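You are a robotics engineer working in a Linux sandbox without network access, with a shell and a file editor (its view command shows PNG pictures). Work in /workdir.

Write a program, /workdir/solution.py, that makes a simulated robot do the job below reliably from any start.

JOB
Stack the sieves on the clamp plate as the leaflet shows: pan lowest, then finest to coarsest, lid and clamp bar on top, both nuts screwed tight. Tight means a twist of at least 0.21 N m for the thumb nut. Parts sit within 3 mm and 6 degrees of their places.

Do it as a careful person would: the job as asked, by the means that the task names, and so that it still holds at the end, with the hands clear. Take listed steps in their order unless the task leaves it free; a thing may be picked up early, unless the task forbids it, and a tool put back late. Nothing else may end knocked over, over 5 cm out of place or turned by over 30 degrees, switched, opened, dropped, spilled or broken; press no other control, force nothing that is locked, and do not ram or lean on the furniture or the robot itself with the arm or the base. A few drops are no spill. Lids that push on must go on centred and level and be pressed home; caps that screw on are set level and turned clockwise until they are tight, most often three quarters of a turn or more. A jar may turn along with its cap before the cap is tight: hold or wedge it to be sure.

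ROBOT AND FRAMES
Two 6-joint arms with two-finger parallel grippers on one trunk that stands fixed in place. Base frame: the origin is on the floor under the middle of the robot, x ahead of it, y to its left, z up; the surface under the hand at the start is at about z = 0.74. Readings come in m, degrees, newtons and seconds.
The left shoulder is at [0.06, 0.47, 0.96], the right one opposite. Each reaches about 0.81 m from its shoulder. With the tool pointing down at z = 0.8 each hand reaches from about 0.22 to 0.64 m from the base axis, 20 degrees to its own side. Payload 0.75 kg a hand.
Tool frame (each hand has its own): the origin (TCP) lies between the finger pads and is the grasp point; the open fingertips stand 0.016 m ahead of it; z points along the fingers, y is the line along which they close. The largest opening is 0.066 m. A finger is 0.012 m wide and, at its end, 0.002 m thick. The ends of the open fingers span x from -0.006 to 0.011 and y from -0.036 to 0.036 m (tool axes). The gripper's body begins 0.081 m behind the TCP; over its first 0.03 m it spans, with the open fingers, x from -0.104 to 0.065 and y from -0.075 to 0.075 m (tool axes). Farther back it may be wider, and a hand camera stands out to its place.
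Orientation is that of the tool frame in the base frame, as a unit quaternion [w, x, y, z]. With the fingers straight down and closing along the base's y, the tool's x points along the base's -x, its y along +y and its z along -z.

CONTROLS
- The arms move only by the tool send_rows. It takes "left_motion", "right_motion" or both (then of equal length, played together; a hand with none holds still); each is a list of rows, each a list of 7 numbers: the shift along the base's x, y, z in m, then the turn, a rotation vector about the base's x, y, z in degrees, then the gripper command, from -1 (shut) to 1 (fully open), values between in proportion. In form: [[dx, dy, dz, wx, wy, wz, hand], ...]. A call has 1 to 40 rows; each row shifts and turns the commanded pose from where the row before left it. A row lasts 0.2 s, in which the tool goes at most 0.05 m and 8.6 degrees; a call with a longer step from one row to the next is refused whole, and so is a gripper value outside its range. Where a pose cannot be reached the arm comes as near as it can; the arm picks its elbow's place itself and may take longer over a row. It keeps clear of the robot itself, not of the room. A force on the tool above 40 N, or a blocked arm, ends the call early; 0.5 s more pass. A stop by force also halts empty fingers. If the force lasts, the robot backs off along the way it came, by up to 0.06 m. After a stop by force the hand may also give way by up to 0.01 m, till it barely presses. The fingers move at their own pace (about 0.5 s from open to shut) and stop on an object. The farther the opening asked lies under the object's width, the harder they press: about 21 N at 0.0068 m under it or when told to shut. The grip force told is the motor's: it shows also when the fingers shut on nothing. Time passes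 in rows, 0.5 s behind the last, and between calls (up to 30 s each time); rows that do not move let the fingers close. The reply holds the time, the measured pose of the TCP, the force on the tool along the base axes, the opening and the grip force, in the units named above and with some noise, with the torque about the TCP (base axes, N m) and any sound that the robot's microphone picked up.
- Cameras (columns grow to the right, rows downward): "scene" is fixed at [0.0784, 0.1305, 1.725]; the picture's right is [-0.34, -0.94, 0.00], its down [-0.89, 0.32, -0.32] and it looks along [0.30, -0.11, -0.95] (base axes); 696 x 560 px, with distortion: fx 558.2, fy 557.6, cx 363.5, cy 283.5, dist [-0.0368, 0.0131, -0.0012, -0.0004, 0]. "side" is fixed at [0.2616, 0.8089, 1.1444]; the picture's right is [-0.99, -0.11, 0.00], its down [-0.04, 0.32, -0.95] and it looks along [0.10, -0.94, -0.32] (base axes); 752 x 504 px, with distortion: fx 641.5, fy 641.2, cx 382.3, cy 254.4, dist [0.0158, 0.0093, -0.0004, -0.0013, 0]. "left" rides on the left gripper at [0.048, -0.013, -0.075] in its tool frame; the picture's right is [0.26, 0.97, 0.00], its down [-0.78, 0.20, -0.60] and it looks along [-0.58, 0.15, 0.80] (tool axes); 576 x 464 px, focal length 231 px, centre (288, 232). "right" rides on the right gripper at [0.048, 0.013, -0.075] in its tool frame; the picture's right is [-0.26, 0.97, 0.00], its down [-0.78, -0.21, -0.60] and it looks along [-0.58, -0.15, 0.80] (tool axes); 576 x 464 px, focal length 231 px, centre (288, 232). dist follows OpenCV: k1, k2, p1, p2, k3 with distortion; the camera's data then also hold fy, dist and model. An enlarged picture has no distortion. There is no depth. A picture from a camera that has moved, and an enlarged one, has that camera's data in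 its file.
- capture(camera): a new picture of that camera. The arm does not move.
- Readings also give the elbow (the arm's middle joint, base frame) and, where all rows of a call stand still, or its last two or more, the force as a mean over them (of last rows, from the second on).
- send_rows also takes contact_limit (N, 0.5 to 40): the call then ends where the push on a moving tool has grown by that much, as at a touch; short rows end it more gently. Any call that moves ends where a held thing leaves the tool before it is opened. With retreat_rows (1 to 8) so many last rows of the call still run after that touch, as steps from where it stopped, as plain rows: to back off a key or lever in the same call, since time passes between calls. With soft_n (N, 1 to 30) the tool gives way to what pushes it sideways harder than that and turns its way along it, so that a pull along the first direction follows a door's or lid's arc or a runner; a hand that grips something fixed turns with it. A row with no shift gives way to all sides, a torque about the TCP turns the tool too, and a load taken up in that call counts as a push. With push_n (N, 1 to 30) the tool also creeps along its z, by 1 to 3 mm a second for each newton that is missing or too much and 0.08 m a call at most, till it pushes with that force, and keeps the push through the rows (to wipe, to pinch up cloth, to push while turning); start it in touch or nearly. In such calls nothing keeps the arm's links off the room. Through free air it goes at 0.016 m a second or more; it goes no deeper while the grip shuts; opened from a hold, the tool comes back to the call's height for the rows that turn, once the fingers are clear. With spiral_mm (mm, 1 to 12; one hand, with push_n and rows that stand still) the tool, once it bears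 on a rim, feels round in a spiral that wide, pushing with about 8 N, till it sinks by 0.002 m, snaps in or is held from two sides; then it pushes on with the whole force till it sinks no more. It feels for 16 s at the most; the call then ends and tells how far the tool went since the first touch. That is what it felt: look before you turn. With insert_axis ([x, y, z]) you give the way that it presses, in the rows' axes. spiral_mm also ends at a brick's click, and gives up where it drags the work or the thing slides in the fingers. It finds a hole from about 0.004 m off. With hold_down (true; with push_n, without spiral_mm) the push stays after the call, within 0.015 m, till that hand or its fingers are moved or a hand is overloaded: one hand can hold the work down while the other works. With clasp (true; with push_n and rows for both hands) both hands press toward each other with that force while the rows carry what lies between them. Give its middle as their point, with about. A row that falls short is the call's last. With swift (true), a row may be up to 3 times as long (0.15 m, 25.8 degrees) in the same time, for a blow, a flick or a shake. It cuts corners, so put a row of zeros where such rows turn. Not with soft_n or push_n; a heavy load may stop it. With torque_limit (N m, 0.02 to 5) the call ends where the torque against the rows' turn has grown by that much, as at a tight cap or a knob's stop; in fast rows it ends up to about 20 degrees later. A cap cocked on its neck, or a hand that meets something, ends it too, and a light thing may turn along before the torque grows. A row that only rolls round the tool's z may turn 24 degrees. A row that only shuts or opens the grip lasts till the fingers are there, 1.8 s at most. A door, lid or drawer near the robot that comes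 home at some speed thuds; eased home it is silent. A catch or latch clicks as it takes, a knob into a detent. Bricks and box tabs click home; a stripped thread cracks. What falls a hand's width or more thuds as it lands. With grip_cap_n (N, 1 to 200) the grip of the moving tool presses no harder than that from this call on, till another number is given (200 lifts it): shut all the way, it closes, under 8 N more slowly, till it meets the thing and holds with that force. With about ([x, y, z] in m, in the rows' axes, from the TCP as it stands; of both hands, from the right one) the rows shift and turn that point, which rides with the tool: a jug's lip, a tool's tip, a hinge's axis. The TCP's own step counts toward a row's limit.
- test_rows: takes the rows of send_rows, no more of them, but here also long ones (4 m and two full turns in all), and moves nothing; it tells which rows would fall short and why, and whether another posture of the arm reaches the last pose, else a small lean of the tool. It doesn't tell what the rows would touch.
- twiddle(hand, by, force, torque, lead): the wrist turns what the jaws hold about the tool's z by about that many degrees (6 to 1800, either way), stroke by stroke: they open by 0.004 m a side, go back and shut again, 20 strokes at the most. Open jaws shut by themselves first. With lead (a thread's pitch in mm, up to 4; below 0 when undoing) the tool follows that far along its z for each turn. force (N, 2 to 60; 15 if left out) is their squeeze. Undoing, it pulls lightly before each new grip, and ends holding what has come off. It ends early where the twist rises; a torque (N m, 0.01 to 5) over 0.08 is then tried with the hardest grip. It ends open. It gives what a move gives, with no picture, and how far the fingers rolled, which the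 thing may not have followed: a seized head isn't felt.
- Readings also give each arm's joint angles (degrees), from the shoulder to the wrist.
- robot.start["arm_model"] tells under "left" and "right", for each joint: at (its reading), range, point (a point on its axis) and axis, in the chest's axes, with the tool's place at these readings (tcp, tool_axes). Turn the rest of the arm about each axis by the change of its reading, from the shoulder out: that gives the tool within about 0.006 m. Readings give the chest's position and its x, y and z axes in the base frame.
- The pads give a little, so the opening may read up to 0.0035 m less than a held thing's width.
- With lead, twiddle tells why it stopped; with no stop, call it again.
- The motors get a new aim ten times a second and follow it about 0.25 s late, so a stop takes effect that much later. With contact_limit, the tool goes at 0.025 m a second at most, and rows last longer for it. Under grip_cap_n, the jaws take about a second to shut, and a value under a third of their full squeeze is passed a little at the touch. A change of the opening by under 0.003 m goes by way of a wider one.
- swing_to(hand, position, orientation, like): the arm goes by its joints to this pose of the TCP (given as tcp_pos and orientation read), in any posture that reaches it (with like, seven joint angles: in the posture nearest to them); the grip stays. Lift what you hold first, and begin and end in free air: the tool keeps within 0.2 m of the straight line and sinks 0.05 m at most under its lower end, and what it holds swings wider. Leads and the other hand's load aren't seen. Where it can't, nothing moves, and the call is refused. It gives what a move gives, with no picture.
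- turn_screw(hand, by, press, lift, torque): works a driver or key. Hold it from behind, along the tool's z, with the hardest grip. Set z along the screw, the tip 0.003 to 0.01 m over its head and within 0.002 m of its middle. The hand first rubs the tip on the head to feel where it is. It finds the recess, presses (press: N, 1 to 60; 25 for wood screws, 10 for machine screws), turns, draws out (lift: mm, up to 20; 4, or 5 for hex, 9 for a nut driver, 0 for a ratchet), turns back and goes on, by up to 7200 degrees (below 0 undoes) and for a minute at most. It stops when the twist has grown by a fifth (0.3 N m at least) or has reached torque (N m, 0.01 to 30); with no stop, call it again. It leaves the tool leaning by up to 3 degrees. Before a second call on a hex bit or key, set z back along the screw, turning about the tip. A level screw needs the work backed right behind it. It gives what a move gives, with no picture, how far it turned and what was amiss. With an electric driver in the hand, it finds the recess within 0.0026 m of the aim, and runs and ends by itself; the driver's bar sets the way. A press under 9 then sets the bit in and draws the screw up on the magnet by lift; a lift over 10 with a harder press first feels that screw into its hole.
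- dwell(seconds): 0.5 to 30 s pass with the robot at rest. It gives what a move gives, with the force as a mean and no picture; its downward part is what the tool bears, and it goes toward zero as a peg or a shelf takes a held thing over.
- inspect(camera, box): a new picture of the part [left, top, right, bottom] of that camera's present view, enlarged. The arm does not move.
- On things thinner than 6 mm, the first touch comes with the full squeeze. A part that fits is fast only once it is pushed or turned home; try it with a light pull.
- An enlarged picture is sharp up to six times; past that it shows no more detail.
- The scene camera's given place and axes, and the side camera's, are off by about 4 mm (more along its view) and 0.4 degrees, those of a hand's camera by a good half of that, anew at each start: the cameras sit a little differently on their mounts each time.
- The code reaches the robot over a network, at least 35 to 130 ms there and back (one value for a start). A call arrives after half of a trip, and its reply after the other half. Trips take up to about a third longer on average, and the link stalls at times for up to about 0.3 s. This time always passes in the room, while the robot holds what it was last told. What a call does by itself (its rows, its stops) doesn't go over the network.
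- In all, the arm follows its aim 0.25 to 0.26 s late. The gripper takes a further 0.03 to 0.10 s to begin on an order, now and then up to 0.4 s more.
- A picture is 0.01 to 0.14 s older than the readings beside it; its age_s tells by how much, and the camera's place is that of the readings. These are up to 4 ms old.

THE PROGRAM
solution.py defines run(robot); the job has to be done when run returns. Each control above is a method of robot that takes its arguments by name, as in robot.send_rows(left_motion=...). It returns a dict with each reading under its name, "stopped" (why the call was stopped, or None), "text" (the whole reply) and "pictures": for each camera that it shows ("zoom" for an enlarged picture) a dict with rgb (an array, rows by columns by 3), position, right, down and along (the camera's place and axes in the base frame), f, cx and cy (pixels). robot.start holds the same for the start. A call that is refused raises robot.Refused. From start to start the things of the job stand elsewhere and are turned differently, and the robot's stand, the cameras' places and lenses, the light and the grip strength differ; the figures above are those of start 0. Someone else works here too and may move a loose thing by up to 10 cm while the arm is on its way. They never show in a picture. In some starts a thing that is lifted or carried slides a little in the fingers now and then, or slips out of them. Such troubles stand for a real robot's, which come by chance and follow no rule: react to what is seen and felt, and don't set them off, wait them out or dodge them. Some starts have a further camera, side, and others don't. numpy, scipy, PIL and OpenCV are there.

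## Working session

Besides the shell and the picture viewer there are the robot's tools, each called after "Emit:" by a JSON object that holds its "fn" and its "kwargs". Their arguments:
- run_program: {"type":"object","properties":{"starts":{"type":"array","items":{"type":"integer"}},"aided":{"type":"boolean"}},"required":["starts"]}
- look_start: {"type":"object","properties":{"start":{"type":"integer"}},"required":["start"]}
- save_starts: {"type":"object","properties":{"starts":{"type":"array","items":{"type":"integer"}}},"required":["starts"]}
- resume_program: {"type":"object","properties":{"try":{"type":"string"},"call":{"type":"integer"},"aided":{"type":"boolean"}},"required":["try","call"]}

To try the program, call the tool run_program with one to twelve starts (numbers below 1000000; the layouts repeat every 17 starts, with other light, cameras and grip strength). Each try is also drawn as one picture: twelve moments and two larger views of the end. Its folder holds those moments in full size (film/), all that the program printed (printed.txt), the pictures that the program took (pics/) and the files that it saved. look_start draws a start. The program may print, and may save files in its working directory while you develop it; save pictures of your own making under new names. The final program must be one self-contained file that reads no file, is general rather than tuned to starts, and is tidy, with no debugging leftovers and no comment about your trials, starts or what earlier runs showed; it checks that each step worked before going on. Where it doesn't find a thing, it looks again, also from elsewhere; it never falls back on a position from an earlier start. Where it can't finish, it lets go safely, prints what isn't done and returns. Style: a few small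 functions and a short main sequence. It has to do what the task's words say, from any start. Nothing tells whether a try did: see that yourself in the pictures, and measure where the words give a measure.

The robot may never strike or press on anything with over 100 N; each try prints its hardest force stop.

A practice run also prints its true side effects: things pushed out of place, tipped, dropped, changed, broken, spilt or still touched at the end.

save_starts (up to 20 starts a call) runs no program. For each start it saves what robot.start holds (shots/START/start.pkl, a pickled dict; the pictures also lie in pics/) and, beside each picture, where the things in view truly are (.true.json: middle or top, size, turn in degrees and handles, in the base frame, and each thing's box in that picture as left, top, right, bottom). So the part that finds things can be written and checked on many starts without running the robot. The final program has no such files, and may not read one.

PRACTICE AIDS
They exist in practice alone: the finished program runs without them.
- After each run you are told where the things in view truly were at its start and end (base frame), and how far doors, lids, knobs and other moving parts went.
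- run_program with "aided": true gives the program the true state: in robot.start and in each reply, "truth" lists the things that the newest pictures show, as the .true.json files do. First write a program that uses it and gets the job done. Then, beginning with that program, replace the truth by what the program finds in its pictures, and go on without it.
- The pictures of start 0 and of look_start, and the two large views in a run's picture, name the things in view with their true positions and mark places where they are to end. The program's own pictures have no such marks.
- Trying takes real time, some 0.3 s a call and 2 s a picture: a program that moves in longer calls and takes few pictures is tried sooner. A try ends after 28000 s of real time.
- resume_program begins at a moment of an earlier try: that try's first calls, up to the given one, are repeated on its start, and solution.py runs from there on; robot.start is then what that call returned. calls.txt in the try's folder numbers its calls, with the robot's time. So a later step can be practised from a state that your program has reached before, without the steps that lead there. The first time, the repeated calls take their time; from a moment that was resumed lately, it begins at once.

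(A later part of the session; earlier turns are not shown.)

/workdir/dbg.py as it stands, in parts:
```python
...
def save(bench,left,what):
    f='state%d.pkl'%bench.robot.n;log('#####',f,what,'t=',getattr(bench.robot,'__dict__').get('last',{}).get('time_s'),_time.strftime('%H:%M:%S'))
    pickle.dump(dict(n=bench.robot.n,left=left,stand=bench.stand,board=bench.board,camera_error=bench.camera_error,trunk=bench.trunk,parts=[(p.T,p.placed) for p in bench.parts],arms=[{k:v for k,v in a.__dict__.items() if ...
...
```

```bash
cd /workdir && cmp solution.py final_v1.py && echo same && ls runs | tail -15 && ls runs/046_start209 && cat runs/046_start209/printed.txt | tail -30 && ls src && wc -l src/*
```

```text
same
045_start181
045_start182
045_start184
046_start204
046_start205
046_start206
046_start207
046_start208
046_start209
046_start210
046_start211
046_start212
046_start213
046_start217
046_start218
calls.txt
film
film.png
pics
printed.txt
solution.py
Setback: stopped in row 5 (right hand): the held thing left the tool; the commanded pose is now the measured one
Setback: the clamp bar isn't where it was
Setback: the clamp bar isn't where it was
Setback: the clamp bar isn't in the fingers as it should be
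Setback: the clamp bar isn't where it was
Setback: no hand can bring the clamp bar to its seat
Setback: the clamp bar isn't where it was
Setback: the clamp bar isn't in the fingers as it should be
Setback: the clamp bar isn't where it was
Setback: the clamp bar isn't where it was
Not done: putting on the clamp bar, putting on the left nut, putting on the right nut, snugging the right nut, tightening the left nut, tightening the right nut
a_geom.py
b_shapes.py
c_vision.py
d_arm.py
e_bench.py
f_survey.py
g_plan.py
h_handle.py
i_nuts.py
j_main.py
kin0.py
   94 src/a_geom.py
  145 src/b_shapes.py
  181 src/c_vision.py
  205 src/d_arm.py
   60 src/e_bench.py
  167 src/f_survey.py
  149 src/g_plan.py
  270 src/h_handle.py
  106 src/i_nuts.py
   71 src/j_main.py
   46 src/kin0.py
 1494 total
```

View /workdir/runs/046_start209/film.png

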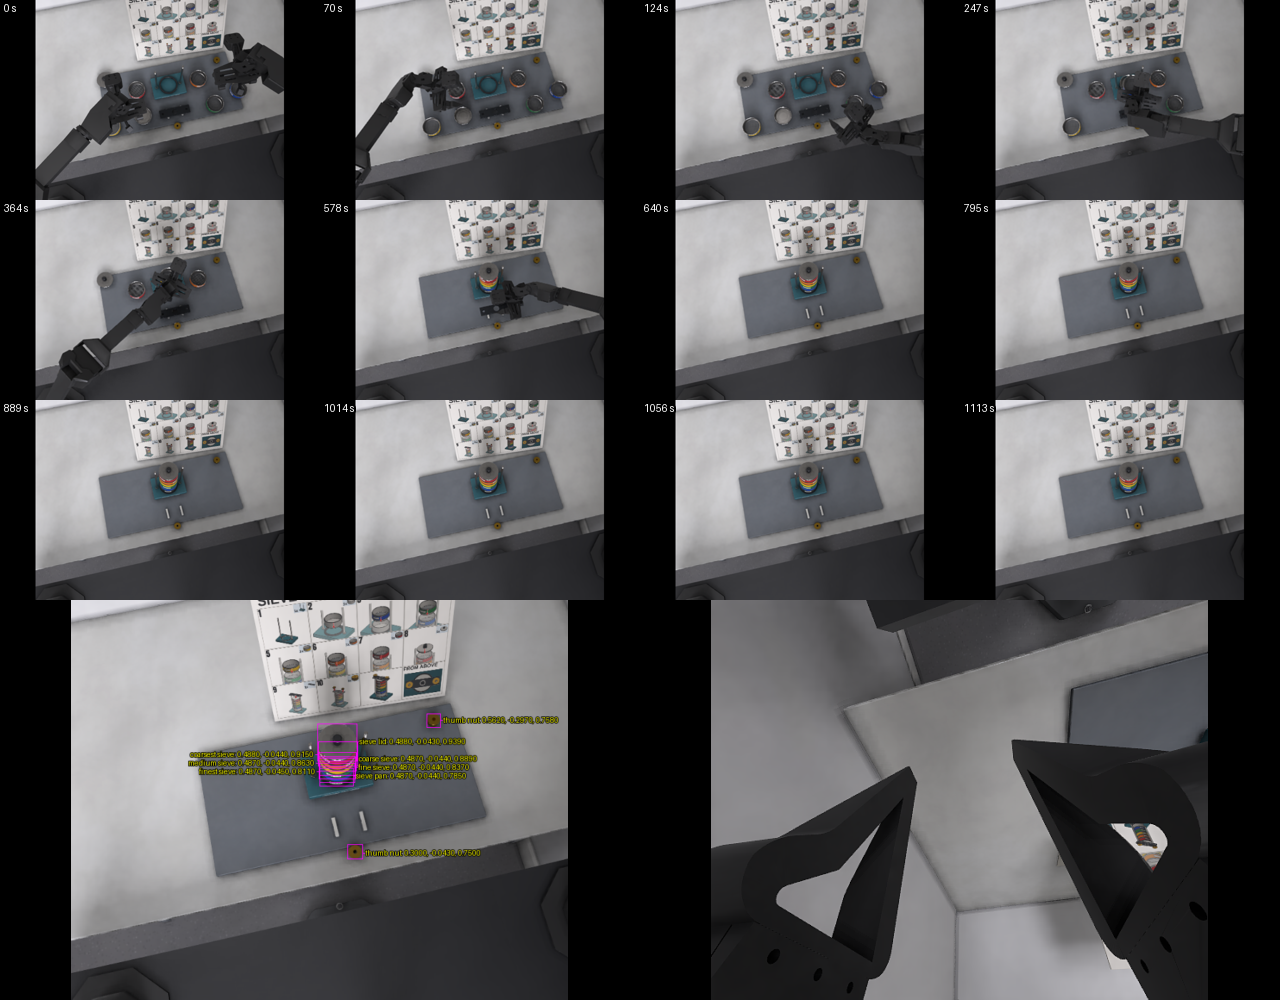

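```bash
cd /workdir && cat src/j_main.py src/h_handle.py
```

```text
# ---------------------------------------------------------------- the job

def get_ready(bench):
    """Clears the scene camera's view, finds the things and learns where the hands truly are."""
    if bench.board is None:
        for arm in bench.arms:
            arm.move(arm.parking, pace=1.5)
        survey(bench)
    for arm in bench.arms:
        calibrate(arm, bench)


def clear_hands(bench):
    """Sets down what a hand still holds, and takes both hands away."""
    for arm in [arm for arm in bench.arms if arm.part]:
        part = arm.part
        part.mishaps.append(arm.name)
        if holds(arm):
            lift(arm)
            set_down(arm, bench, free_spots(bench, part, arm.tool()[:3, 3]))
        else:  # Unless it shows elsewhere, it has fallen onto the stack.
            arm.grip(present_grasp(arm).opening)
            arm.part, part.T = None, bench.stand @ part.seat
    park(bench)


def attempt(bench, step, *args):
    """Looks whether the stand has shifted and does a step; if that fails, looks at everything and tries again."""
    for tries in range(10):
        if tries > 5: break  #DBG
        try:
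            if bench.board is not None:
                clear_hands(bench)
                (survey if tries else find_stand)(bench)
            return step(bench, *args)
        except (Trouble, bench.robot.Refused) as trouble:
            print("Setback:", trouble)
            log("TROUBLE", trouble, tb())  #DBG
    raise Trouble("too many setbacks")


def put_on(bench, part):
    if not part.placed:
        place(bench, part)
    if "PARTIAL" in globals(): return  #DBG
    if part.gap > 1.5 * MM:
        run_down(bench, part)


def run(robot):
    robot = Spy(robot)  #DBG
    bench = Bench(robot)
    bench = resumed(robot, bench)  #DBG
    steps = [("finding the kit", get_ready)]
    steps += [(f"putting on the {part.name}", put_on, part) for part in bench.parts]
    first, second = bench.parts[-2:]
    steps += [(f"snugging the {second.name}", tighten, second, TWISTS[:1])]
    if "PARTIAL" in globals(): steps.pop()  #DBG
    steps += [(f"tightening the {nut.name}", tighten, nut, TWISTS) for nut in (first, second)]
    steps = steps[-bench.__dict__.get("left", 99):]  #DBG
    try:
        while steps:
            save(bench, len(steps), steps[0][0])  #DBG
            attempt(bench, *steps[0][1:])
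            steps.pop(0)
    except Trouble:
        print("Not done:", ", ".join(step[0] for step in steps))
    with contextlib.suppress(Trouble):
        if bench.board is not None:
            attempt(bench, clear_hands)
    final(bench)  #DBG
# ---------------------------------------------------------------- choosing how to take hold

HOVER, NUT_OPENING = 0.026, 0.045
# Ways to take a part about its middle: the fingertips' height, the opening, and how much less that way is liked.
MIDDLE_GRASPS = {LID: [(0.018, 0.033, 0)], NUT: [(0.011, NUT_OPENING, 0)],
                 BAR: [(0.003, 0.051, 0), (0.007, 0.051, 0), (0.007, 0.046, 0.2)]}


@dataclass
class Grasp:
    """The tool's pose in a part's frame, the opening to come and go with, and how well it is liked."""
    T: np.ndarray
    opening: float
    worth: float = 0.0


def grasps(shape):
    """Sieves are wider than the hand opens and are pinched by their wall; the lid is taken by its knob.

    At the greatest lean the fingers get little of a sieve's wall, and the camera sees the bar edge-on.
    """
    for lean in np.arange(10, 61, 5) * DEG:
        worth = 0.3 * (np.cos(lean) - (lean > 57 * DEG and shape not in (LID, NUT)))
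        for y in (RIM - WALL / 2, WALL / 2 - RIM) if shape.hollow else ():
            tips = 0.005 * np.tan(lean), y, SIEVE_HEIGHT - 0.0105 * np.cos(lean)
            yield Grasp(hand_at(tips, 0, lean), 0.016, worth)
        for z, opening, cost in MIDDLE_GRASPS.get(shape, ()):
            yield Grasp(turn("z", np.pi / 2) @ hand_at((0.002 * np.sin(lean), 0, z), 0, lean), opening, worth - cost)


def present_grasp(arm):
    return Grasp(inv(arm.hold), next(grasps(arm.part.shape)).opening)


def stances(arm, bench, part, T, grasp):
    """The tool's poses round the part at T, and the room that the joints and the hand have at each: 1 is ample."""
    poses = T @ turn("z", np.arange(0, 360, 180 if part.shape is BAR else 5) * DEG) @ grasp.T
    room = np.minimum(arm.leeway(poses), arm.leeway(shift(z=HOVER) @ poses)) / (10 * DEG)
    for lift, width in ((0.004, grasp.opening), (HOVER, grasp.opening), (0.02, grasp.opening - 0.014)):
        gaps = arm.clearance(shift(z=lift) @ poses[room > 0], bench.obstacles(part), width)
        room[room > 0] = np.minimum(room[room > 0], gaps / 0.008)
    return poses, np.minimum(room, 1)


def best_stance(arm, bench, part, T, grasp, like=None):
    """The merit of the easiest of these poses, which is below zero if there is none, and that pose."""
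    poses, room = stances(arm, bench, part, T, grasp)
    if part.shape is BAR and room.max() < 0.1:  # A bar that leans out of reach is taken as if it lay level.
        poses, room = stances(arm, bench, part, level(T, T[2, 3] - 0.008 * np.sin(tilt(T))), grasp)
        room /= 2
    q = arm.joints(poses)
    if like is None:
        strain = np.abs(q) @ (0, 0, 0, 0.1, 0, 0.08) + np.maximum(STEADY_ELBOW - q[:, 2], 0)
    else:
        strain = norm(q - arm.joints(like), axis=1)
    return best(zip(np.where(room > 0.1, 1 + room - np.tanh(strain), -1), poses))


def stance(arm, bench, part, T, grasp, like=None):
    merit, T = best_stance(arm, bench, part, T, grasp, like)
    if merit < 0:
        raise Trouble(f"the {arm.name} hand has no room with the {part.name}")
    return T


def best_grasp(bench, part, *places):
    """The merit of the arm and the grasp that serve best for the part at all these places, and those two."""
    def merit(arm, grasp):
        ease = min(best_stance(arm, bench, part, T, grasp)[0] for T in places)
        return (ease + grasp.worth) * 0.85 ** part.mishaps.count(arm.name)

    return best((merit(arm, grasp), arm, grasp) for arm in bench.arms for grasp in grasps(part.shape))


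def free_spots(bench, part, near):
    """Places on the board with room for the part, the nearest to a point first."""
    things = [(BAR_RESTS, bench.board)] + bench.things(part)
    spots = [bench.board @ shift(x, y) for x in np.linspace(-0.11, 0.1, 12) for y in np.linspace(-0.26, 0.26, 27)]
    spots = [T for T in spots if distance(apply(T, hull(part.shape)), things).min() > 0.014]
    return [bench.board @ BAR_HOME] * (part.shape is BAR) + sorted(spots, key=lambda T: norm(T[:3, 3] - near))


# ---------------------------------------------------------------- picking and placing

def look_at(arm, bench, part, doubt, postures=()):
    """Fits the part in a hand's picture, as it is thought to lie or in one of these other postures."""
    view, screens = arm.close_up(part.shape, part.T), bench.things(part)
    others = [moved(part.T, np.r_[0.3 * ground * UP, angle * turn("z", way)[:3, 1]]) for ground, angle, way in postures]
    fits = [locate(view, part.shape, T, doubt, screens) for T in [part.T] + others]
    score, part.T = best(fits[:1] + [(score - 0.15, T) for score, T in fits[1:]])
    if score < 0.35:
        part.T, part.placed = None, False
        raise Trouble(f"the {part.name} isn't where it was")
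    return view


def check_band(bench, part, view):
    colours = band_colours(view, part.T)
    other = max(bench.parts, key=lambda other: colours.get(other.name, -1))
    if colours and other is not part:
        part.T, other.T = (None, other.T) if other.placed else (other.T, part.T)
        raise Trouble(f"this is the {other.name}, not the {part.name}")


def holds(arm):
    """Whether the fingers are still about as far apart as the part that they took is wide."""
    return arm.width > max(present_grasp(arm).opening - 0.021, 0.6 * MM)


def check_hold(arm):
    """Finds how the part lies in the fingers; it may have swung about the pads."""
    view = arm.close_up(arm.part.shape, arm.tool() @ arm.hold)
    for swing in (0, -20, 20, -40, 40) if holds(arm) else ():
        guess = arm.tool() @ pose(p=TIPS) @ turn("y", swing * DEG) @ pose(p=-TIPS) @ arm.hold
        score, T = locate(view, arm.part.shape, guess, (3, 5))
        if score > 0.4:
            arm.hold = inv(arm.tool()) @ T
            return
    raise Trouble(f"the {arm.part.name} isn't in the fingers as it should be")


def rise(arm, free):
    """Raises the hand a little, and tells whether it came."""
    T = shift(z=HOVER) @ arm.tool()
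    with contextlib.suppress(Trouble):
        arm.move(T, free=free)
    return (T - arm.tool())[2, 3] < 0.6 * HOVER


def release(arm):
    grasp, arm.part.T, arm.part = present_grasp(arm), arm.tool() @ arm.hold, None
    arm.grip(grasp.opening)
    rise(arm, free=True)


def lift(arm):
    """Lifts the held part a little, and lets go of it if it is stuck."""
    part = arm.part
    if not rise(arm, free=False) and holds(arm):
        part.mishaps.append(arm.name)
        release(arm)
        raise Trouble(f"the {part.name} is stuck")


def pick(arm, bench, part, grasp):
    arm.opening = grasp.opening
    T = stance(arm, bench, part, part.T, grasp)
    travel(arm, bench, shift(z=0.05) @ T @ shift(z=-0.01))
    view = look_at(arm, bench, part, (6, 6), fallen_postures(part.shape) if part.mishaps else ())
    if part.shape.hollow:
        check_band(bench, part, view)
    T = stance(arm, bench, part, part.T, grasp, like=T)
    arm.move(pose(p=HOVER * part.T[:3, 2]) @ T)
    look_at(arm, bench, part, (3, 3))
    T = stance(arm, bench, part, part.T, grasp, like=T)
    arm.settle(pose(p=0.7 * HOVER * part.T[:3, 2]) @ T, within=2 * MM)
    arm.settle(T, within=0.9 * MM)
    log("at grasp", mmdeg(step_to(T, arm.tool())))  #DBG
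    arm.grip(0)
    log("shut", mmdeg(step_to(T, arm.tool())), arm.width, arm.reply[arm.name + "_finger_force"])  #DBG
    hold = inv(arm.tool()) @ part.T
    arm.part, arm.hold = part, hold
    lift(arm)
    check_hold(arm)
    log("slid", mmdeg(apply(inv(arm.hold), TIPS) - apply(inv(hold), TIPS)))  #DBG
    if apply(inv(arm.hold) - inv(hold), TIPS)[2] > 6 * MM:
        lower(arm, part.T[:3, 3], 0.009)
        release(arm)
        raise Trouble(f"the {part.name} has slid to the fingers' ends")


def lower(arm, spot, depth):
    """Lowers the held part gently, going down only while it is centred. Tells whether it has sunk into its seat."""
    point, push, heights = arm.hold[:3, 3], np.zeros(3), [np.inf] * 5
    for _ in range(20 + int(depth / (3 * MM))):
        off = apply(arm.tool(), point) - spot
        log("down", mmdeg(off))  #DBG
        heights.append(off[2])
        landed = off[2] < MM or heights[-3] - 0.5 * MM < off[2] < min(0.55 * depth, 4 * MM)
        if landed or np.ptp(heights[-6:]) < 0.7 * MM:
            break
        centred = norm(off[:2]) < 1.3 * MM or off[2] < depth - MM
        aim = spot + (min(off[2], depth + 4 * MM) - 3 * MM * centred) * UP
        push[2] *= centred or off[2] > depth + 2 * MM
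        arm.nudge(point, aim + push, free=False)
        push = np.clip(push + 0.4 * (aim - apply(arm.tool(), point)), -3 * MM, 3 * MM)
    return off[2] < 0.55 * depth


def set_down(arm, bench, spots):
    """Leaves the held part at the first of these spots that the arm reaches with it; if need be, just above one."""
    for spot in (shift(z=z) @ T for z in (0, 0.005, 0.01, 0.02) for T in spots):
        merit, T = best_stance(arm, bench, arm.part, spot, present_grasp(arm))
        if merit > 0:
            travel(arm, bench, shift(z=HOVER) @ T)
            arm.move(shift(z=0.012) @ T)
            lower(arm, spot[:3, 3], 0.009)
            return release(arm)
    raise Trouble(f"there is no place to set the {arm.part.name} down")


def seat(arm, bench):
    """Brings the held part into its seat. Where it catches on the rim, tries again a little to the side."""
    part, T = arm.part, None
    for aside in np.array([(0, 0), (0, -1.4), (0, 1.4), (-1.4, 0), (1.4, 0)]) * MM:
        T = stance(arm, bench, part, bench.stand @ part.seat, present_grasp(arm), like=T)
        goal = T @ arm.hold
        if "DROP" in globals(): drop_test(arm, bench, shift(z=part.depth + 0.016) @ T)  #DBG
        travel(arm, bench, shift(z=part.depth + 0.016) @ T)
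        part.T = goal
        if part.shape is not BAR:
            take_bearings(arm, bench)
        check_hold(arm)
        spot = shift(*aside) @ goal
        arm.settle(shift(z=part.depth + 0.005) @ spot @ inv(arm.hold), MM, arm.hold[:3, 3])
        log("above", mmdeg(step_to(spot, arm.tool() @ arm.hold)))  #DBG
        if lower(arm, spot[:3, 3], part.depth):
            return
        stalled(arm, bench)  #DBG
        lift(arm)
    raise Trouble(f"the {part.name} doesn't go into its seat")


def fetch(bench, part):
    """Picks the part up so that it can be seated; if no hand can do both, one brings it nearer first."""
    if part.T is None:
        search(bench, part)
    goal = bench.stand @ part.seat
    merit, arm, grasp = best_grasp(bench, part, part.T, goal)
    log("==", part.name, round(merit, 2), arm.name, round(180 - tilt(grasp.T) / DEG))  #DBG
    if merit < 1.6:
        ways = [(min(best_grasp(bench, part, spot, T)[0] for T in (part.T, goal)), spot)
                for spot in free_spots(bench, part, bench.trunk[:3, 3])[:36:3]]
        better, spot = best(ways + [(merit + 0.2, None)])
        log("relay", better, spot)  #DBG
        if spot is not None and better > 0:
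            _, arm, grasp = best_grasp(bench, part, part.T, spot)
            pick(arm, bench, part, grasp)
            set_down(arm, bench, free_spots(bench, part, spot[:3, 3]))
            merit, arm, grasp = best_grasp(bench, part, part.T, goal)
    if merit < 0:
        part.T = goal
        raise Trouble(f"no hand can bring the {part.name} to its seat")
    if part.shape is BAR:  # Once it is held, the bar hides the rods.
        arm.opening = WIDEST
        travel(arm, bench, shift(z=part.depth + 0.016) @ stance(arm, bench, part, goal, grasp))
        take_bearings(arm, bench)
    pick(arm, bench, part, grasp)
    return arm


def sits(bench, part):
    """Whether the part, as last seen, is in its seat. A nut may be farther down its rod."""
    off = (part.T - bench.stand @ part.seat)[:3, 3]
    log("left", mmdeg(off), round(tilt(part.T) / DEG, 1))  #DBG
    high, askew = (3.2 * MM, 3.5 * DEG) if part.shape.hollow else (2.5 * MM, 6 * DEG)
    return norm(off[:2]) < 3.5 * MM and -0.01 < off[2] < high and tilt(part.T) < askew


def place(bench, part):
    """Puts a part on the stand and sees that it sits there. A nut gets its first turn."""
    arm = fetch(bench, part)
    seat(arm, bench)
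    if part.shape is NUT:
        start_thread(arm, bench)
    release(arm)
    look_at(arm, bench, part, (2, 3))
    part.placed = sits(bench, part)
    if not part.placed:
        raise Trouble(f"the {part.name} doesn't sit properly")
```

```bash
cd /workdir && awk '{print}' runs/046_start209/calls.txt | head -3; grep -n "" runs/046_start209/calls.txt | awk 'NR>1' | grep -E " (5[6-9][0-9]|6[0-9][0-9])\.[0-9]" | cut -c1-220 | head -90; ls runs/046_start209/pics | wc -l; ls runs/046_start209/pics | tail -120 | grep png | tr '\n' ' '
```

```text
1 4.3 s send_rows
2 7.9 s send_rows
3 8.0 s capture
302:302 560.7 s send_rows
303:303 563.5 s send_rows
304:304 566.0 s send_rows
305:305 566.1 s capture
306:306 568.4 s send_rows
307:307 568.5 s capture
308:308 570.5 s send_rows
309:309 572.2 s send_rows
310:310 573.4 s send_rows
311:311 575.1 s send_rows
312:312 575.3 s capture
313:313 578.3 s send_rows
314:314 581.5 s send_rows
315:315 583.1 s send_rows
316:316 584.9 s send_rows
317:317 591.1 s send_rows
318:318 592.3 s send_rows
319:319 592.4 s capture
320:320 592.6 s inspect
321:321 593.4 s capture
322:322 594.6 s inspect
323:323 603.0 s inspect
324:324 610.9 s inspect
325:325 616.1 s inspect
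326:326 617.3 s inspect
327:327 625.1 s send_rows
328:328 626.3 s send_rows
329:329 626.5 s capture
330:330 628.5 s send_rows
331:331 628.6 s capture
332:332 638.4 s send_rows
333:333 639.8 s send_rows
334:334 639.9 s capture
335:335 640.1 s inspect
336:336 641.1 s capture
337:337 642.0 s inspect
338:338 649.2 s inspect
339:339 657.2 s inspect
340:340 664.0 s inspect
341:341 664.9 s inspect
342:342 665.9 s capture
343:343 666.3 s capture
344:344 667.1 s inspect
345:345 690.7 s send_rows
346:346 690.8 s capture
347:347 699.5 s send_rows
348:348 699.6 s capture
426
441_scene.png 442_zoom.png 443_zoom.png 444_zoom.png 445_zoom.png 446_zoom.png 447_left.png 449_left.png 450_zoom.png 451_zoom.png 452_scene.png 453_zoom.png 454_scene.png 455_zoom.png 456_zoom.png 457_zoom.png 458_zoom.png 459_zoom.png 462_right.png 464_right.png 466_right.png 470_scene.png 471_zoom.png 472_scene.png 473_zoom.png 474_zoom.png 475_zoom.png 476_zoom.png 477_zoom.png 478_left.png 479_left.png 480_zoom.png 482_left.png 485_left.png 493_left.png 498_scene.png 499_zoom.png 500_scene.png 501_zoom.png 502_zoom.png 503_zoom.png 504_zoom.png 505_zoom.png 508_right.png 510_right.png 513_scene.png 514_zoom.png 515_scene.png 516_zoom.png 517_zoom.png 518_zoom.png 519_zoom.png 520_zoom.png 521_left.png 522_left.png 523_zoom.png 526_left.png 528_left.png 533_scene.png 534_zoom.png 
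```

```bash
cd /workdir && cat src/f_survey.py src/g_plan.py
```

```text
# ---------------------------------------------------------------- finding things with the scene camera

def overhead(view):
    """What the camera would show of the table if it looked straight down, at 2 mm a pixel."""
    x, y, z = view.T[:3, 3]
    f, cx, cy = np.array([z - TABLE_TOP, 0.7 - y, 0.8 - x]) / 0.002
    axes = np.array([[0, -1, 0], [-1, 0, 0], [0, 0, -1]])
    u, v = np.meshgrid(np.arange(700) + 0.5 - cx, np.arange(330) + 0.5 - cy)
    source = view.pixels(np.dstack([u, v, f + 0 * u]) @ axes @ view.T[:3, :3]).astype(np.float32)
    rgb = cv2.remap(view.rgb, source, None, cv2.INTER_CUBIC, borderMode=cv2.BORDER_REPLICATE)
    return View(dict(zip(("right", "down", "along"), axes), rgb=rgb, position=(x, y, z), f=f, cx=cx, cy=cy))


def sweep(plan, shape, z, yaws=(0,)):
    """Level poses at height z, the best first, at which the overhead picture has the edges of a shape's top."""
    top, eye = shape.solids[0][3], plan.T[:3, 3]
    scores = []
    for yaw in yaws:
        T = inv(plan.T) @ shift(*eye[:2], z) @ turn("z", yaw)
        edges = Edges(plan, T, [(shape, np.eye(4))], margin=-np.inf, gap=3.0)
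        px, normal, _ = (a[np.abs(edges.points[:, 2] - top) < 1.5 * MM] for a in edges.project(T))
        bins = np.round(np.arctan2(normal[:, 1], normal[:, 0]) * 12 / np.pi).astype(int) % 12
        offsets = np.round(plan.centre - px).astype(int)
        scores.append(sum(np.roll(plan.edge_map(2)[i], by, (1, 0)) for i, by in zip(bins, offsets)) / len(bins))
    peaks = np.max(scores, 0)
    while peaks.max() > 0.12:
        v, u = np.unravel_index(peaks.argmax(), peaks.shape)
        spot = apply(plan.T, plan.ray((u, v)) * (eye[2] - z - top))
        yield shift(*spot[:2], z) @ turn("z", yaws[np.argmax([score[v, u] for score in scores])])
        cv2.circle(peaks, (int(u), int(v)), int(shape.solids[0][4] / 0.0013), 0, -1)


def usual_postures(bench, shape, spot):
    """Heights over the board and tilts: level on the board, the table or the bar's rests, or over the board's edge."""
    spot = apply(inv(bench.board), spot)[:2]
    if shape is BAR and norm(spot - BAR_HOME[:2, 3]) < 0.03:
        return [(BAR_HOME[2, 3], 0, 0)]
    out = bench.board[:3, :2] @ (spot - np.clip(spot, 0.015 - BOARD_HALF, BOARD_HALF - 0.015))
    tilts = [0] if not 0 < norm(out) < 0.06 else [0, 16, 32, 47] if shape is NUT else [0, 13]
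    return [(-BOARD_HEIGHT * min(norm(out) / 0.035, 1), angle * DEG, bearing(out)) for angle in tilts]


def fallen_postures(shape):
    """Heights and tilts of a part that has fallen and lies or leans on another."""
    return [(0.02, 0, 0)] + [(0.7 * shape.solids[0][4] * np.sin(angle * DEG), angle * DEG, way * DEG)
                             for angle, apart in ((15, 60), (30, 36), (45, 30)) for way in range(0, 360, apart)]


def fit_posture(bench, view, shape, top, postures):
    """The best fit of a shape, in one of these postures, with its top on the ray through that of this pose."""
    height, ray, fits = shape.solids[0][3], (top - view.T)[:3, 3], []
    doubt = ((4, 4, 1.5), (1, 1, 5)) if len(postures) == 1 else (4, 5)
    for ground, angle, way in postures:
        along = ray / ray[2] * (bench.board[2, 3] + ground + height - top[2, 3])
        T = moved(top, np.r_[along, angle * turn("z", way)[:3, 1]]) @ shift(z=-height)
        fits.append(locate(view, shape, T, doubt, bench.built()))
    return best(fits)


def band_colours(view, T):
    """How well the wall of a hollow part at T suits each sieve's coloured band, and the plain pan."""
    angle, z = (a.ravel() for a in np.meshgrid(np.arange(0, 360, 3) * DEG, np.linspace(0.013, 0.026, 6)))
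    outward = np.c_[np.cos(angle), np.sin(angle), 0 * z]
    T = inv(view.T) @ T
    points = apply(T, RIM * outward + np.outer(z, UP))
    facing = (points * (outward @ T[:3, :3].T)).sum(1) < -0.05 * norm(points, axis=1)
    u, v = view.pixels(points[facing & view.shows(points)]).round().astype(int).T
    if len(u) < 20:
        return {}
    sample = view.rgb[::4, ::4].reshape(-1, 3) + 1.0
    white = np.median(sample / sample.mean(1, keepdims=True), 0)
    hue, saturation, _ = cv2.cvtColor(np.float32([view.rgb[v, u] / white]), cv2.COLOR_RGB2HSV)[0].T
    shares = {name: np.mean((saturation > 0.35) & (abs((hue - middle + 180) % 360 - 180) < width))
              for name, (middle, width) in BAND_HUES.items()}
    log("band", len(u), np.round(list(shares.values()), 2), np.median((hue[saturation > 0.35] + 60) % 360 - 60) if (saturation > 0.35).any() else None)  #DBG
    return {"pan": 0.2 - max(shares.values()), **shares}


def recognise(bench, view, shapes, top, fallen):
    """The first of the shapes that fits with its top on the ray through that of this pose, and where."""
    for shape in shapes:
        score, T = fit_posture(bench, view, shape, top, usual_postures(bench, shape, top[:3, 3]))
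        if fallen:
            odd_score, odd = fit_posture(bench, view, shape, top, fallen_postures(shape))
            score, T = best([(score, T), (odd_score - 0.08, odd)])
        if score > 0.48:
            return [(shape, T, band_colours(view, T) if shape.hollow else {})]
    return []


def match(parts, sightings):
    """Gives the parts the places seen, by shape, by colour and by where they last were."""
    worth = np.zeros((len(parts), len(sightings)))
    for (i, part), (j, (shape, T, colours)) in itertools.product(enumerate(parts), enumerate(sightings)):
        if shape is part.shape or shape.hollow and part.shape.hollow:
            stayed = part.T is not None and norm((part.T - T)[:3, 3]) < 0.02
            worth[i, j] = 0.1 + 0.15 * stayed + colours.get(part.name, 0) - 0.3 * max(colours.values(), default=0)
    for i, j in zip(*linear_sum_assignment(np.maximum(worth, 0), maximize=True)):
        if worth[i, j] > 0:
            parts[i].T = sightings[j][1]


def spot_parts(bench, take, parts):
    """Looks for these parts with a camera; take gives its picture, or a box of it enlarged."""
    view, sightings = take(), []
    plan = overhead(view)
    known = [(LEAFLET, bench.board)] + bench.things(*parts)
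    for shapes, yaws in (((SIEVE, PAN, LID), [0]), ((BAR,), np.arange(0, 180, 5) * DEG), ((NUT,), [0])):
        wanted = [part for part in parts if part.shape in shapes]
        kinds = [shape for shape in shapes if any(part.shape is shape for part in wanted)]
        missing, spare, fallen = len(wanted), 3, any(part.mishaps for part in wanted)
        for T in sweep(plan, shapes[0], bench.board[2, 3], yaws):
            if not missing or not spare:
                break
            top = T @ shift(z=shapes[0].solids[0][3])
            taken = distance(T[:3, 3] + 0.007 * UP, known + [seen[:2] for seen in sightings]) < 0.012
            covered = any(hidden([top[:3, 3]], view.T[:3, 3], *thing) for thing in bench.built()[1:])
            if not taken and not covered and view.shows(apply(inv(view.T), [T[:3, 3]]))[0]:
                seen = recognise(bench, take(view.box(top[:3, 3], 0.08)), kinds, top, fallen)
                sightings, missing, spare = sightings + seen, missing - len(seen), spare - (not seen)
    match(parts, sightings)
    log("spotted", [(part.name, part.T is not None and part.T[:3, 3].round(3).tolist()) for part in parts])  #DBG


def stand_guesses(plan, z, last):
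    """Where the stand may be. Once it is known, and partly hidden by the stack: there, or near there."""
    if last is None:
        return sweep(plan, STAND, z, np.arange(-88, 90, 4) * DEG)
    others = sweep(plan, STAND, z, bearing(last[:, 0]) + np.arange(-32, 33, 4) * DEG)
    return itertools.chain([last], (T for T in others if norm((T - last)[:3, 3]) < 0.13))


def find_stand(bench):
    """Finds plate and board. The plate's known height also tells how high the scene camera truly is."""
    view, z = bench.picture(), TABLE_TOP + BOARD_HEIGHT + PLATE_HEIGHT
    plan, doubt = overhead(view), ((5, 5, 8 if bench.stand is None else 0.1), (0.4, 0.4, 3))
    for T in itertools.islice(stand_guesses(plan, z, bench.stand), 6):
        load = [(shape, T @ inv(bench.stand) @ place) for shape, place in bench.built()[1:]]
        score, T = locate(bench.picture(view.box(apply(T, (0, 0, 0.06)), 0.14)), STAND, T, doubt, load)
        if score > 0.45:
            break
    else:
        if bench.stand is None:
            raise Trouble("the scene camera doesn't show the clamp plate")
        return  # The hands' cameras check its place before anything is put on it.
    if bench.board is None:
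        boards = sweep(plan, BOARD, T[2, 3] - PLATE_HEIGHT, np.arange(-15, 16) * DEG)
        bench.board = level(next((B for B in boards if norm((B - T)[:2, 3]) < 0.14), T), z - PLATE_HEIGHT)
        bench.camera_error, bench.stand = z - T[2, 3], level(T, z)
    bench.move_stand(T)


def spot_started_nut(bench, nut):
    """Looks whether a nut that was turned onto its rod, and then lost from sight, is still there."""
    T = bench.stand @ shift(0, nut.seat[1, 3], NUT_SEAT + nut.gap)
    score, _ = locate(bench.picture(bench.picture().box(T[:3, 3], 0.06)), NUT, T, (3, 2))
    if score > 0.48:
        nut.T, nut.placed = T, True


def survey(bench):
    """With the arms out of the way, looks where the stand and the loose parts are."""
    find_stand(bench)
    for part in bench.parts:
        if part.gap and not part.placed:
            spot_started_nut(bench, part)
    spot_parts(bench, bench.picture, [part for part in bench.parts if not part.placed])
# ---------------------------------------------------------------- getting about

def exits(arm, bench, T):
    """Straight ways out from T: up, and also toward the shoulder, out from between the rods or to the arm's side."""
    home = (arm.shoulder - T)[:3, 3] * (1, 1, 0)
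    ways = home / norm(home), -bench.stand[:3, 0], arm.side * bench.stand[:3, 1]
    sideways = [0 * UP] + [far * way for way in ways for far in (0.06, 0.11, 0.16)]
    return [line(T, pose(p=aside + lift * UP) @ T, 0.4) for aside in sideways for lift in (0, 0.02, 0.05, 0.1, 0.18)]


def route(arm, bench, start, target, gap):
    """The shortest of some ways that keep the hand and its load this far from everything, as three legs."""
    things, clutter = bench.obstacles(arm.part), (BOARD, shift(z=SIEVE_HEIGHT) @ bench.board)

    def clearance(path, *more):
        return arm.clearance(path, things + list(more), max(arm.width, arm.opening), loaded=True).min()

    def ways_out(T):
        least = min(gap, clearance(T) - 1.5 * MM)
        return [way for way in exits(arm, bench, T) if arm.leeway(way).min() > min(arm.leeway(T) - DEG, 0)
                and clearance(way) > least and clearance(way[-1], clutter) > gap]

    def length(pair):
        corners = [T[:3, 3] for T in (start, pair[0][-1], pair[1][-1], target)]
        return norm(np.diff(corners, axis=0), axis=1) @ (1.1, 1, 1.1)

    for out, back in sorted(itertools.product(ways_out(start), ways_out(target)), key=length):
        a, b = arm.joints(out[-1]), arm.joints(back[-1])
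        arc = arm.tool(np.linspace(a, b, int(np.abs((b - a) / (1, 1, 1, 3, 2, 3)).max() / DEG) + 2))
        if clearance(arc, clutter) > gap:
            return [leg[::-3][::-1] for leg in (out, arc, np.r_[back[::-1], [target]])]
    return []


def go(arm, bench, target):
    """Takes a free way to target, if need be by way of the arm's parking place."""
    for gap, stops in itertools.product((0.014, 0.006), ([target], [arm.parking, target])):
        routes = [route(arm, bench, A, B, gap) for A, B in zip([arm.tool()] + stops, stops)]
        if all(routes):
            break
    else:
        raise Trouble(f"the {arm.name} arm finds no free way")
    for leg in itertools.chain(*routes):
        if (np.abs(step_to(arm.tool(), leg[-1])) > np.repeat((4 * MM, 2 * DEG), 3)).any():
            arm.follow(leg)


def park(bench, but=None):
    """Takes the hands out of each other's way and out of the scene camera's view."""
    for arm in bench.arms:
        if arm is not but and norm((arm.tool() - arm.parking)[:3, 3]) > 0.05:
            go(arm, bench, arm.parking)


def travel(arm, bench, target):
    park(bench, but=arm)
    go(arm, bench, target)


# ---------------------------------------------------------------- learning where the hands truly are

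def stand_screens(arm, bench, T):
    """What may hide the stand from a hand's camera with the tool at T."""
    return bench.things(arm.part)[1:] + ([(arm.part.shape, T @ arm.hold)] if arm.part else [])


def vagueness(arm, bench, view, T):
    """How unsure the tool's place stays after a picture like this one, taken of the stand with the tool at T."""
    camera = T @ arm.mount
    _, normal, J = Edges(view, inv(camera), [(STAND, bench.stand)], stand_screens(arm, bench, T)).project(inv(camera))
    J = np.einsum("ni,nij->nj", normal, J) @ into_camera(camera, T[:3, 3])
    return np.sqrt(np.trace(inv(J.T @ J + inv(spread(3, 0.3)))[:3, :3]))


def sight(arm, bench, view):
    """Learns from the stand in a hand's picture where that hand truly is. False if the stand is amiss in it."""
    J, screens = arm.error_effect(arm.q), stand_screens(arm, bench, arm.tool())
    cov = 2 * J @ arm.error_cov @ J.T + 12 * J[:, 12:] @ SAG @ J[:, 12:].T
    found = fit(view, inv(view.T), cov, [(STAND, bench.stand)], screens)
    before = arm.tool()  #DBG
    if found.score > 0.35:
        arm.learn(found)
    show(view, found.T, [(STAND, bench.stand)], screens, f"sight {found.score:.2f} n{found.count} {mmdeg(step_to(before, arm.tool()))} vague {vagueness(arm, bench, view, arm.tool()) / MM:.2f} sag {mmdeg(arm.sag)}")  #DBG
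    return found.score > 0.35


def take_bearings(arm, bench):
    """Sights the stand from where the hand is or, if too little of it shows there, from close by."""
    view, here = arm.picture(), arm.tool()
    if vagueness(arm, bench, view, here) < 1.1 * MM and sight(arm, bench, view):
        return
    poses = np.array([shift(x, y, z) @ here for x in (-0.03, 0, 0.03) for y in (-0.03, 0, 0.03) for z in (0.005, 0.03)])
    gaps = arm.clearance(poses, bench.obstacles(arm.part), arm.width, loaded=True)
    poses = poses[(arm.leeway(poses) > 3 * DEG) & (gaps > 0.014)]
    go(arm, bench, min(poses, key=lambda T: vagueness(arm, bench, view, T), default=here))
    view = arm.picture()
    if vagueness(arm, bench, view, arm.tool()) < 1.6 * MM and not sight(arm, bench, view):
        raise Trouble("the clamp plate isn't where it was")
    go(arm, bench, here)


def find_mount(arm, view):
    """Fits the open fingers, which tells where the hand's camera truly sits."""
    fingers = Shape([], [], list(both_fingers(FINGER_EDGES, arm.width).reshape(-1, 2, 3)), [])
    view.blocked[:], view.maps = 0, {}
    return fit(view, inv(arm.given_mount), spread(3, 0.05), [(fingers, np.eye(4))])


def lookouts(arm, bench):
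    """Poses, well clear of everything, from which the hand's camera has the plate and the rods in view."""
    rng, middle = np.random.default_rng(0), bench.stand[:3, 3]
    heading = bearing(middle - arm.shoulder[:3, 3])
    poses = np.array([hand_at(middle + rng.uniform((-0.2, 0, 0.09), (-0.04, 0.2, 0.26)) * (1, arm.side, 1),
                              heading + rng.uniform(-0.9, 0.9), rng.uniform(0.1, 0.9)) for _ in range(1500)])
    poses = poses[(arm.leeway(poses) > 8 * DEG) & (arm.clearance(poses, bench.obstacles(), WIDEST) > 0.05)]
    marks = apply(bench.stand, list(itertools.product((-0.04, 0.04), (-ROD_Y, ROD_Y), (0, 0.02, 0.1))))
    view = arm.picture()
    seen = np.array([view.shows(apply(inv(T @ arm.mount), marks), 25).mean() for T in poses])
    return poses[np.argsort(-seen, kind="stable")[:60]]


def calibrate(arm, bench):
    """Looks at the stand from those poses where the hand's true pose is least known."""
    poses, mounts = list(lookouts(arm, bench)), []
    for count in range(18):
        doubts = [np.linalg.det(J @ arm.error_cov @ J.T + spread(0.5, 0.1))
                  for J in (arm.error_effect(arm.joints(T)) for T in poses)]
        travel(arm, bench, poses.pop(np.argmax(doubts) if arm.sightings else 0))
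        view = arm.picture()
        sight(arm, bench, view)
        mounts.append(find_mount(arm, view))
        log("mount", round(mounts[-1].score, 2), mmdeg(step_to(arm.given_mount, inv(mounts[-1].T))))  #DBG
        arm.mount = inv(max(mounts, key=lambda found: found.merit).T)
        if count == 4:
            del arm.sightings[:-3]  # The first fits began from rough guesses.
        if len(arm.sightings) >= 8:
            return
    raise Trouble(f"the {arm.name} hand's camera doesn't find the plate")


def search(bench, part):
    """Looks with the hands' cameras, from several places, for a part that the scene camera didn't show."""
    for arm in bench.arms:
        for T in [arm.parking, *lookouts(arm, bench)[::15]]:
            travel(arm, bench, T)
            spot_parts(bench, arm.picture, [other for other in bench.parts if other.T is None])
            if part.T is not None:
                return
    part.T = bench.stand @ part.seat  # The last place to look: it may lie on the stack.
```

```bash
cd /workdir && ls runs/046_start209/pics | grep -E "^3[0-4][0-9].*png" | tr '\n' ' '; cat > mont.py <<'EOF'
import sys
from PIL import Image, ImageDraw
out, cols = sys.argv[1], int(sys.argv[2])
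fs = sys.argv[3:]
W, H = 480, 386
im = Image.new("RGB", (W*cols, H*((len(fs)+cols-1)//cols)))
for i, f in enumerate(fs):
    p = Image.open(f).convert("RGB"); p.thumbnail((W, H))
    ImageDraw.Draw(p).text((4, 4), f.split("/")[-1], fill=(255, 255, 0))
    im.paste(p, (W*(i % cols), H*(i//cols)))
im.save(out)
EOF
P=runs/046_start209/pics; python3 mont.py /tmp/m1.png 3 $P/307_*.png $P/312_*.png $P/319_*.png $P/320_*.png $P/329_*.png $P/331_*.png $P/334_*.png $P/346_*.png $P/348_*.png
```

```text
302_scene.png 303_zoom.png 306_left.png 308_left.png 313_left.png 318_left.png 321_left.png 324_left.png 333_left.png 336_scene.png 337_zoom.png 340_right.png 344_right.png 346_right.png Traceback (most recent call last):
  File "/workdir/mont.py", line 8, in <module>
    p = Image.open(f).convert("RGB"); p.thumbnail((W, H))
        ~~~~~~~~~~^^^
    fp = builtins.open(filename, "rb")
FileNotFoundError: [Errno 2] No such file or directory: 'runs/046_start209/pics/307_*.png'
```

View /tmp/m1.png

```text
The path /tmp/m1.png does not exist. Please provide a valid path.
```

```bash
cd /workdir && python3 - <<'EOF'
import os
d='runs/046_start209'
calls=[l.split() for l in open(d+'/calls.txt')]
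pc=[c for c in calls if c[3] in('capture','inspect')]
pics=sorted(f for f in os.listdir(d+'/pics') if f.endswith('png') and not f.startswith('000'))
print(len(pc),len(pics))
for c,p in zip(pc,pics):
    if 540<float(c[1])<900: print(c,p)
EOF
```

```text
209 209
['294', '540.3', 's', 'capture'] 333_left.png
['297', '548.9', 's', 'capture'] 336_scene.png
['298', '549.1', 's', 'inspect'] 337_zoom.png
['301', '557.9', 's', 'capture'] 340_right.png
['305', '566.1', 's', 'capture'] 344_right.png
['307', '568.5', 's', 'capture'] 346_right.png
['312', '575.3', 's', 'capture'] 351_right.png
['319', '592.4', 's', 'capture'] 359_scene.png
['320', '592.6', 's', 'inspect'] 360_zoom.png
['321', '593.4', 's', 'capture'] 361_scene.png
['322', '594.6', 's', 'inspect'] 362_zoom.png
['323', '603.0', 's', 'inspect'] 363_zoom.png
['324', '610.9', 's', 'inspect'] 364_zoom.png
['325', '616.1', 's', 'inspect'] 365_zoom.png
['326', '617.3', 's', 'inspect'] 366_zoom.png
['329', '626.5', 's', 'capture'] 370_left.png
['331', '628.6', 's', 'capture'] 372_left.png
['334', '639.9', 's', 'capture'] 375_scene.png
['335', '640.1', 's', 'inspect'] 376_zoom.png
['336', '641.1', 's', 'capture'] 377_scene.png
['337', '642.0', 's', 'inspect'] 378_zoom.png
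['338', '649.2', 's', 'inspect'] 379_zoom.png
['339', '657.2', 's', 'inspect'] 380_zoom.png
['340', '664.0', 's', 'inspect'] 381_zoom.png
['341', '664.9', 's', 'inspect'] 382_zoom.png
['342', '665.9', 's', 'capture'] 383_left.png
['343', '666.3', 's', 'capture'] 384_left.png
['344', '667.1', 's', 'inspect'] 385_zoom.png
['346', '690.8', 's', 'capture'] 388_left.png
['348', '699.6', 's', 'capture'] 390_left.png
['351', '706.3', 's', 'capture'] 393_scene.png
['352', '706.5', 's', 'inspect'] 394_zoom.png
['353', '707.4', 's', 'capture'] 395_scene.png
['354', '708.5', 's', 'inspect'] 396_zoom.png
['355', '715.3', 's', 'inspect'] 397_zoom.png
['356', '721.9', 's', 'inspect'] 398_zoom.png
['357', '727.1', 's', 'inspect'] 399_zoom.png
['358', '728.2', 's', 'inspect'] 400_zoom.png
['359', '729.0', 's', 'capture'] 401_left.png
['360', '729.4', 's', 'capture'] 402_left.png
['361', '730.3', 's', 'inspect'] 403_zoom.png
['362', '735.4', 's', 'inspect'] 404_zoom.png
['363', '741.8', 's', 'inspect'] 405_zoom.png
['365', '762.5', 's', 'capture'] 408_left.png
['367', '771.2', 's', 'capture'] 410_left.png
['377', '787.4', 's', 'capture'] 420_left.png
['381', '794.9', 's', 'capture'] 424_scene.png
['382', '795.1', 's', 'inspect'] 425_zoom.png
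['383', '795.9', 's', 'capture'] 426_scene.png
['384', '796.8', 's', 'inspect'] 427_zoom.png
['385', '802.8', 's', 'inspect'] 428_zoom.png
['386', '808.2', 's', 'inspect'] 429_zoom.png
['387', '814.0', 's', 'inspect'] 430_zoom.png
['388', '815.0', 's', 'inspect'] 431_zoom.png
['391', '823.8', 's', 'capture'] 434_right.png
['393', '826.2', 's', 'capture'] 436_right.png
['396', '837.2', 's', 'capture'] 439_scene.png
['397', '837.4', 's', 'inspect'] 440_zoom.png
['398', '838.3', 's', 'capture'] 441_scene.png
['399', '839.3', 's', 'inspect'] 442_zoom.png
['400', '847.2', 's', 'inspect'] 443_zoom.png
['401', '855.0', 's', 'inspect'] 444_zoom.png
['402', '859.7', 's', 'inspect'] 445_zoom.png
['403', '860.9', 's', 'inspect'] 446_zoom.png
['404', '862.0', 's', 'capture'] 447_left.png
['406', '863.7', 's', 'capture'] 449_left.png
['407', '864.6', 's', 'inspect'] 450_zoom.png
['408', '871.0', 's', 'inspect'] 451_zoom.png
['409', '889.3', 's', 'capture'] 452_scene.png
['410', '889.5', 's', 'inspect'] 453_zoom.png
['411', '890.5', 's', 'capture'] 454_scene.png
['412', '891.5', 's', 'inspect'] 455_zoom.png
['413', '899.1', 's', 'inspect'] 456_zoom.png
```

```bash
cd /workdir && P=runs/046_start209/pics; python3 mont.py /tmp/m1.png 3 $P/346_*.png $P/351_*.png $P/359_*.png $P/360_*.png $P/362_*.png $P/370_*.png $P/372_*.png $P/383_*.png $P/420_*.png; ls runs/046_start209/film
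```

```text
00_0s.png
01_70s.png
02_124s.png
03_247s.png
04_364s.png
05_578s.png
06_640s.png
07_795s.png
08_889s.png
09_1014s.png
10_1056s.png
11_1113s.png
```

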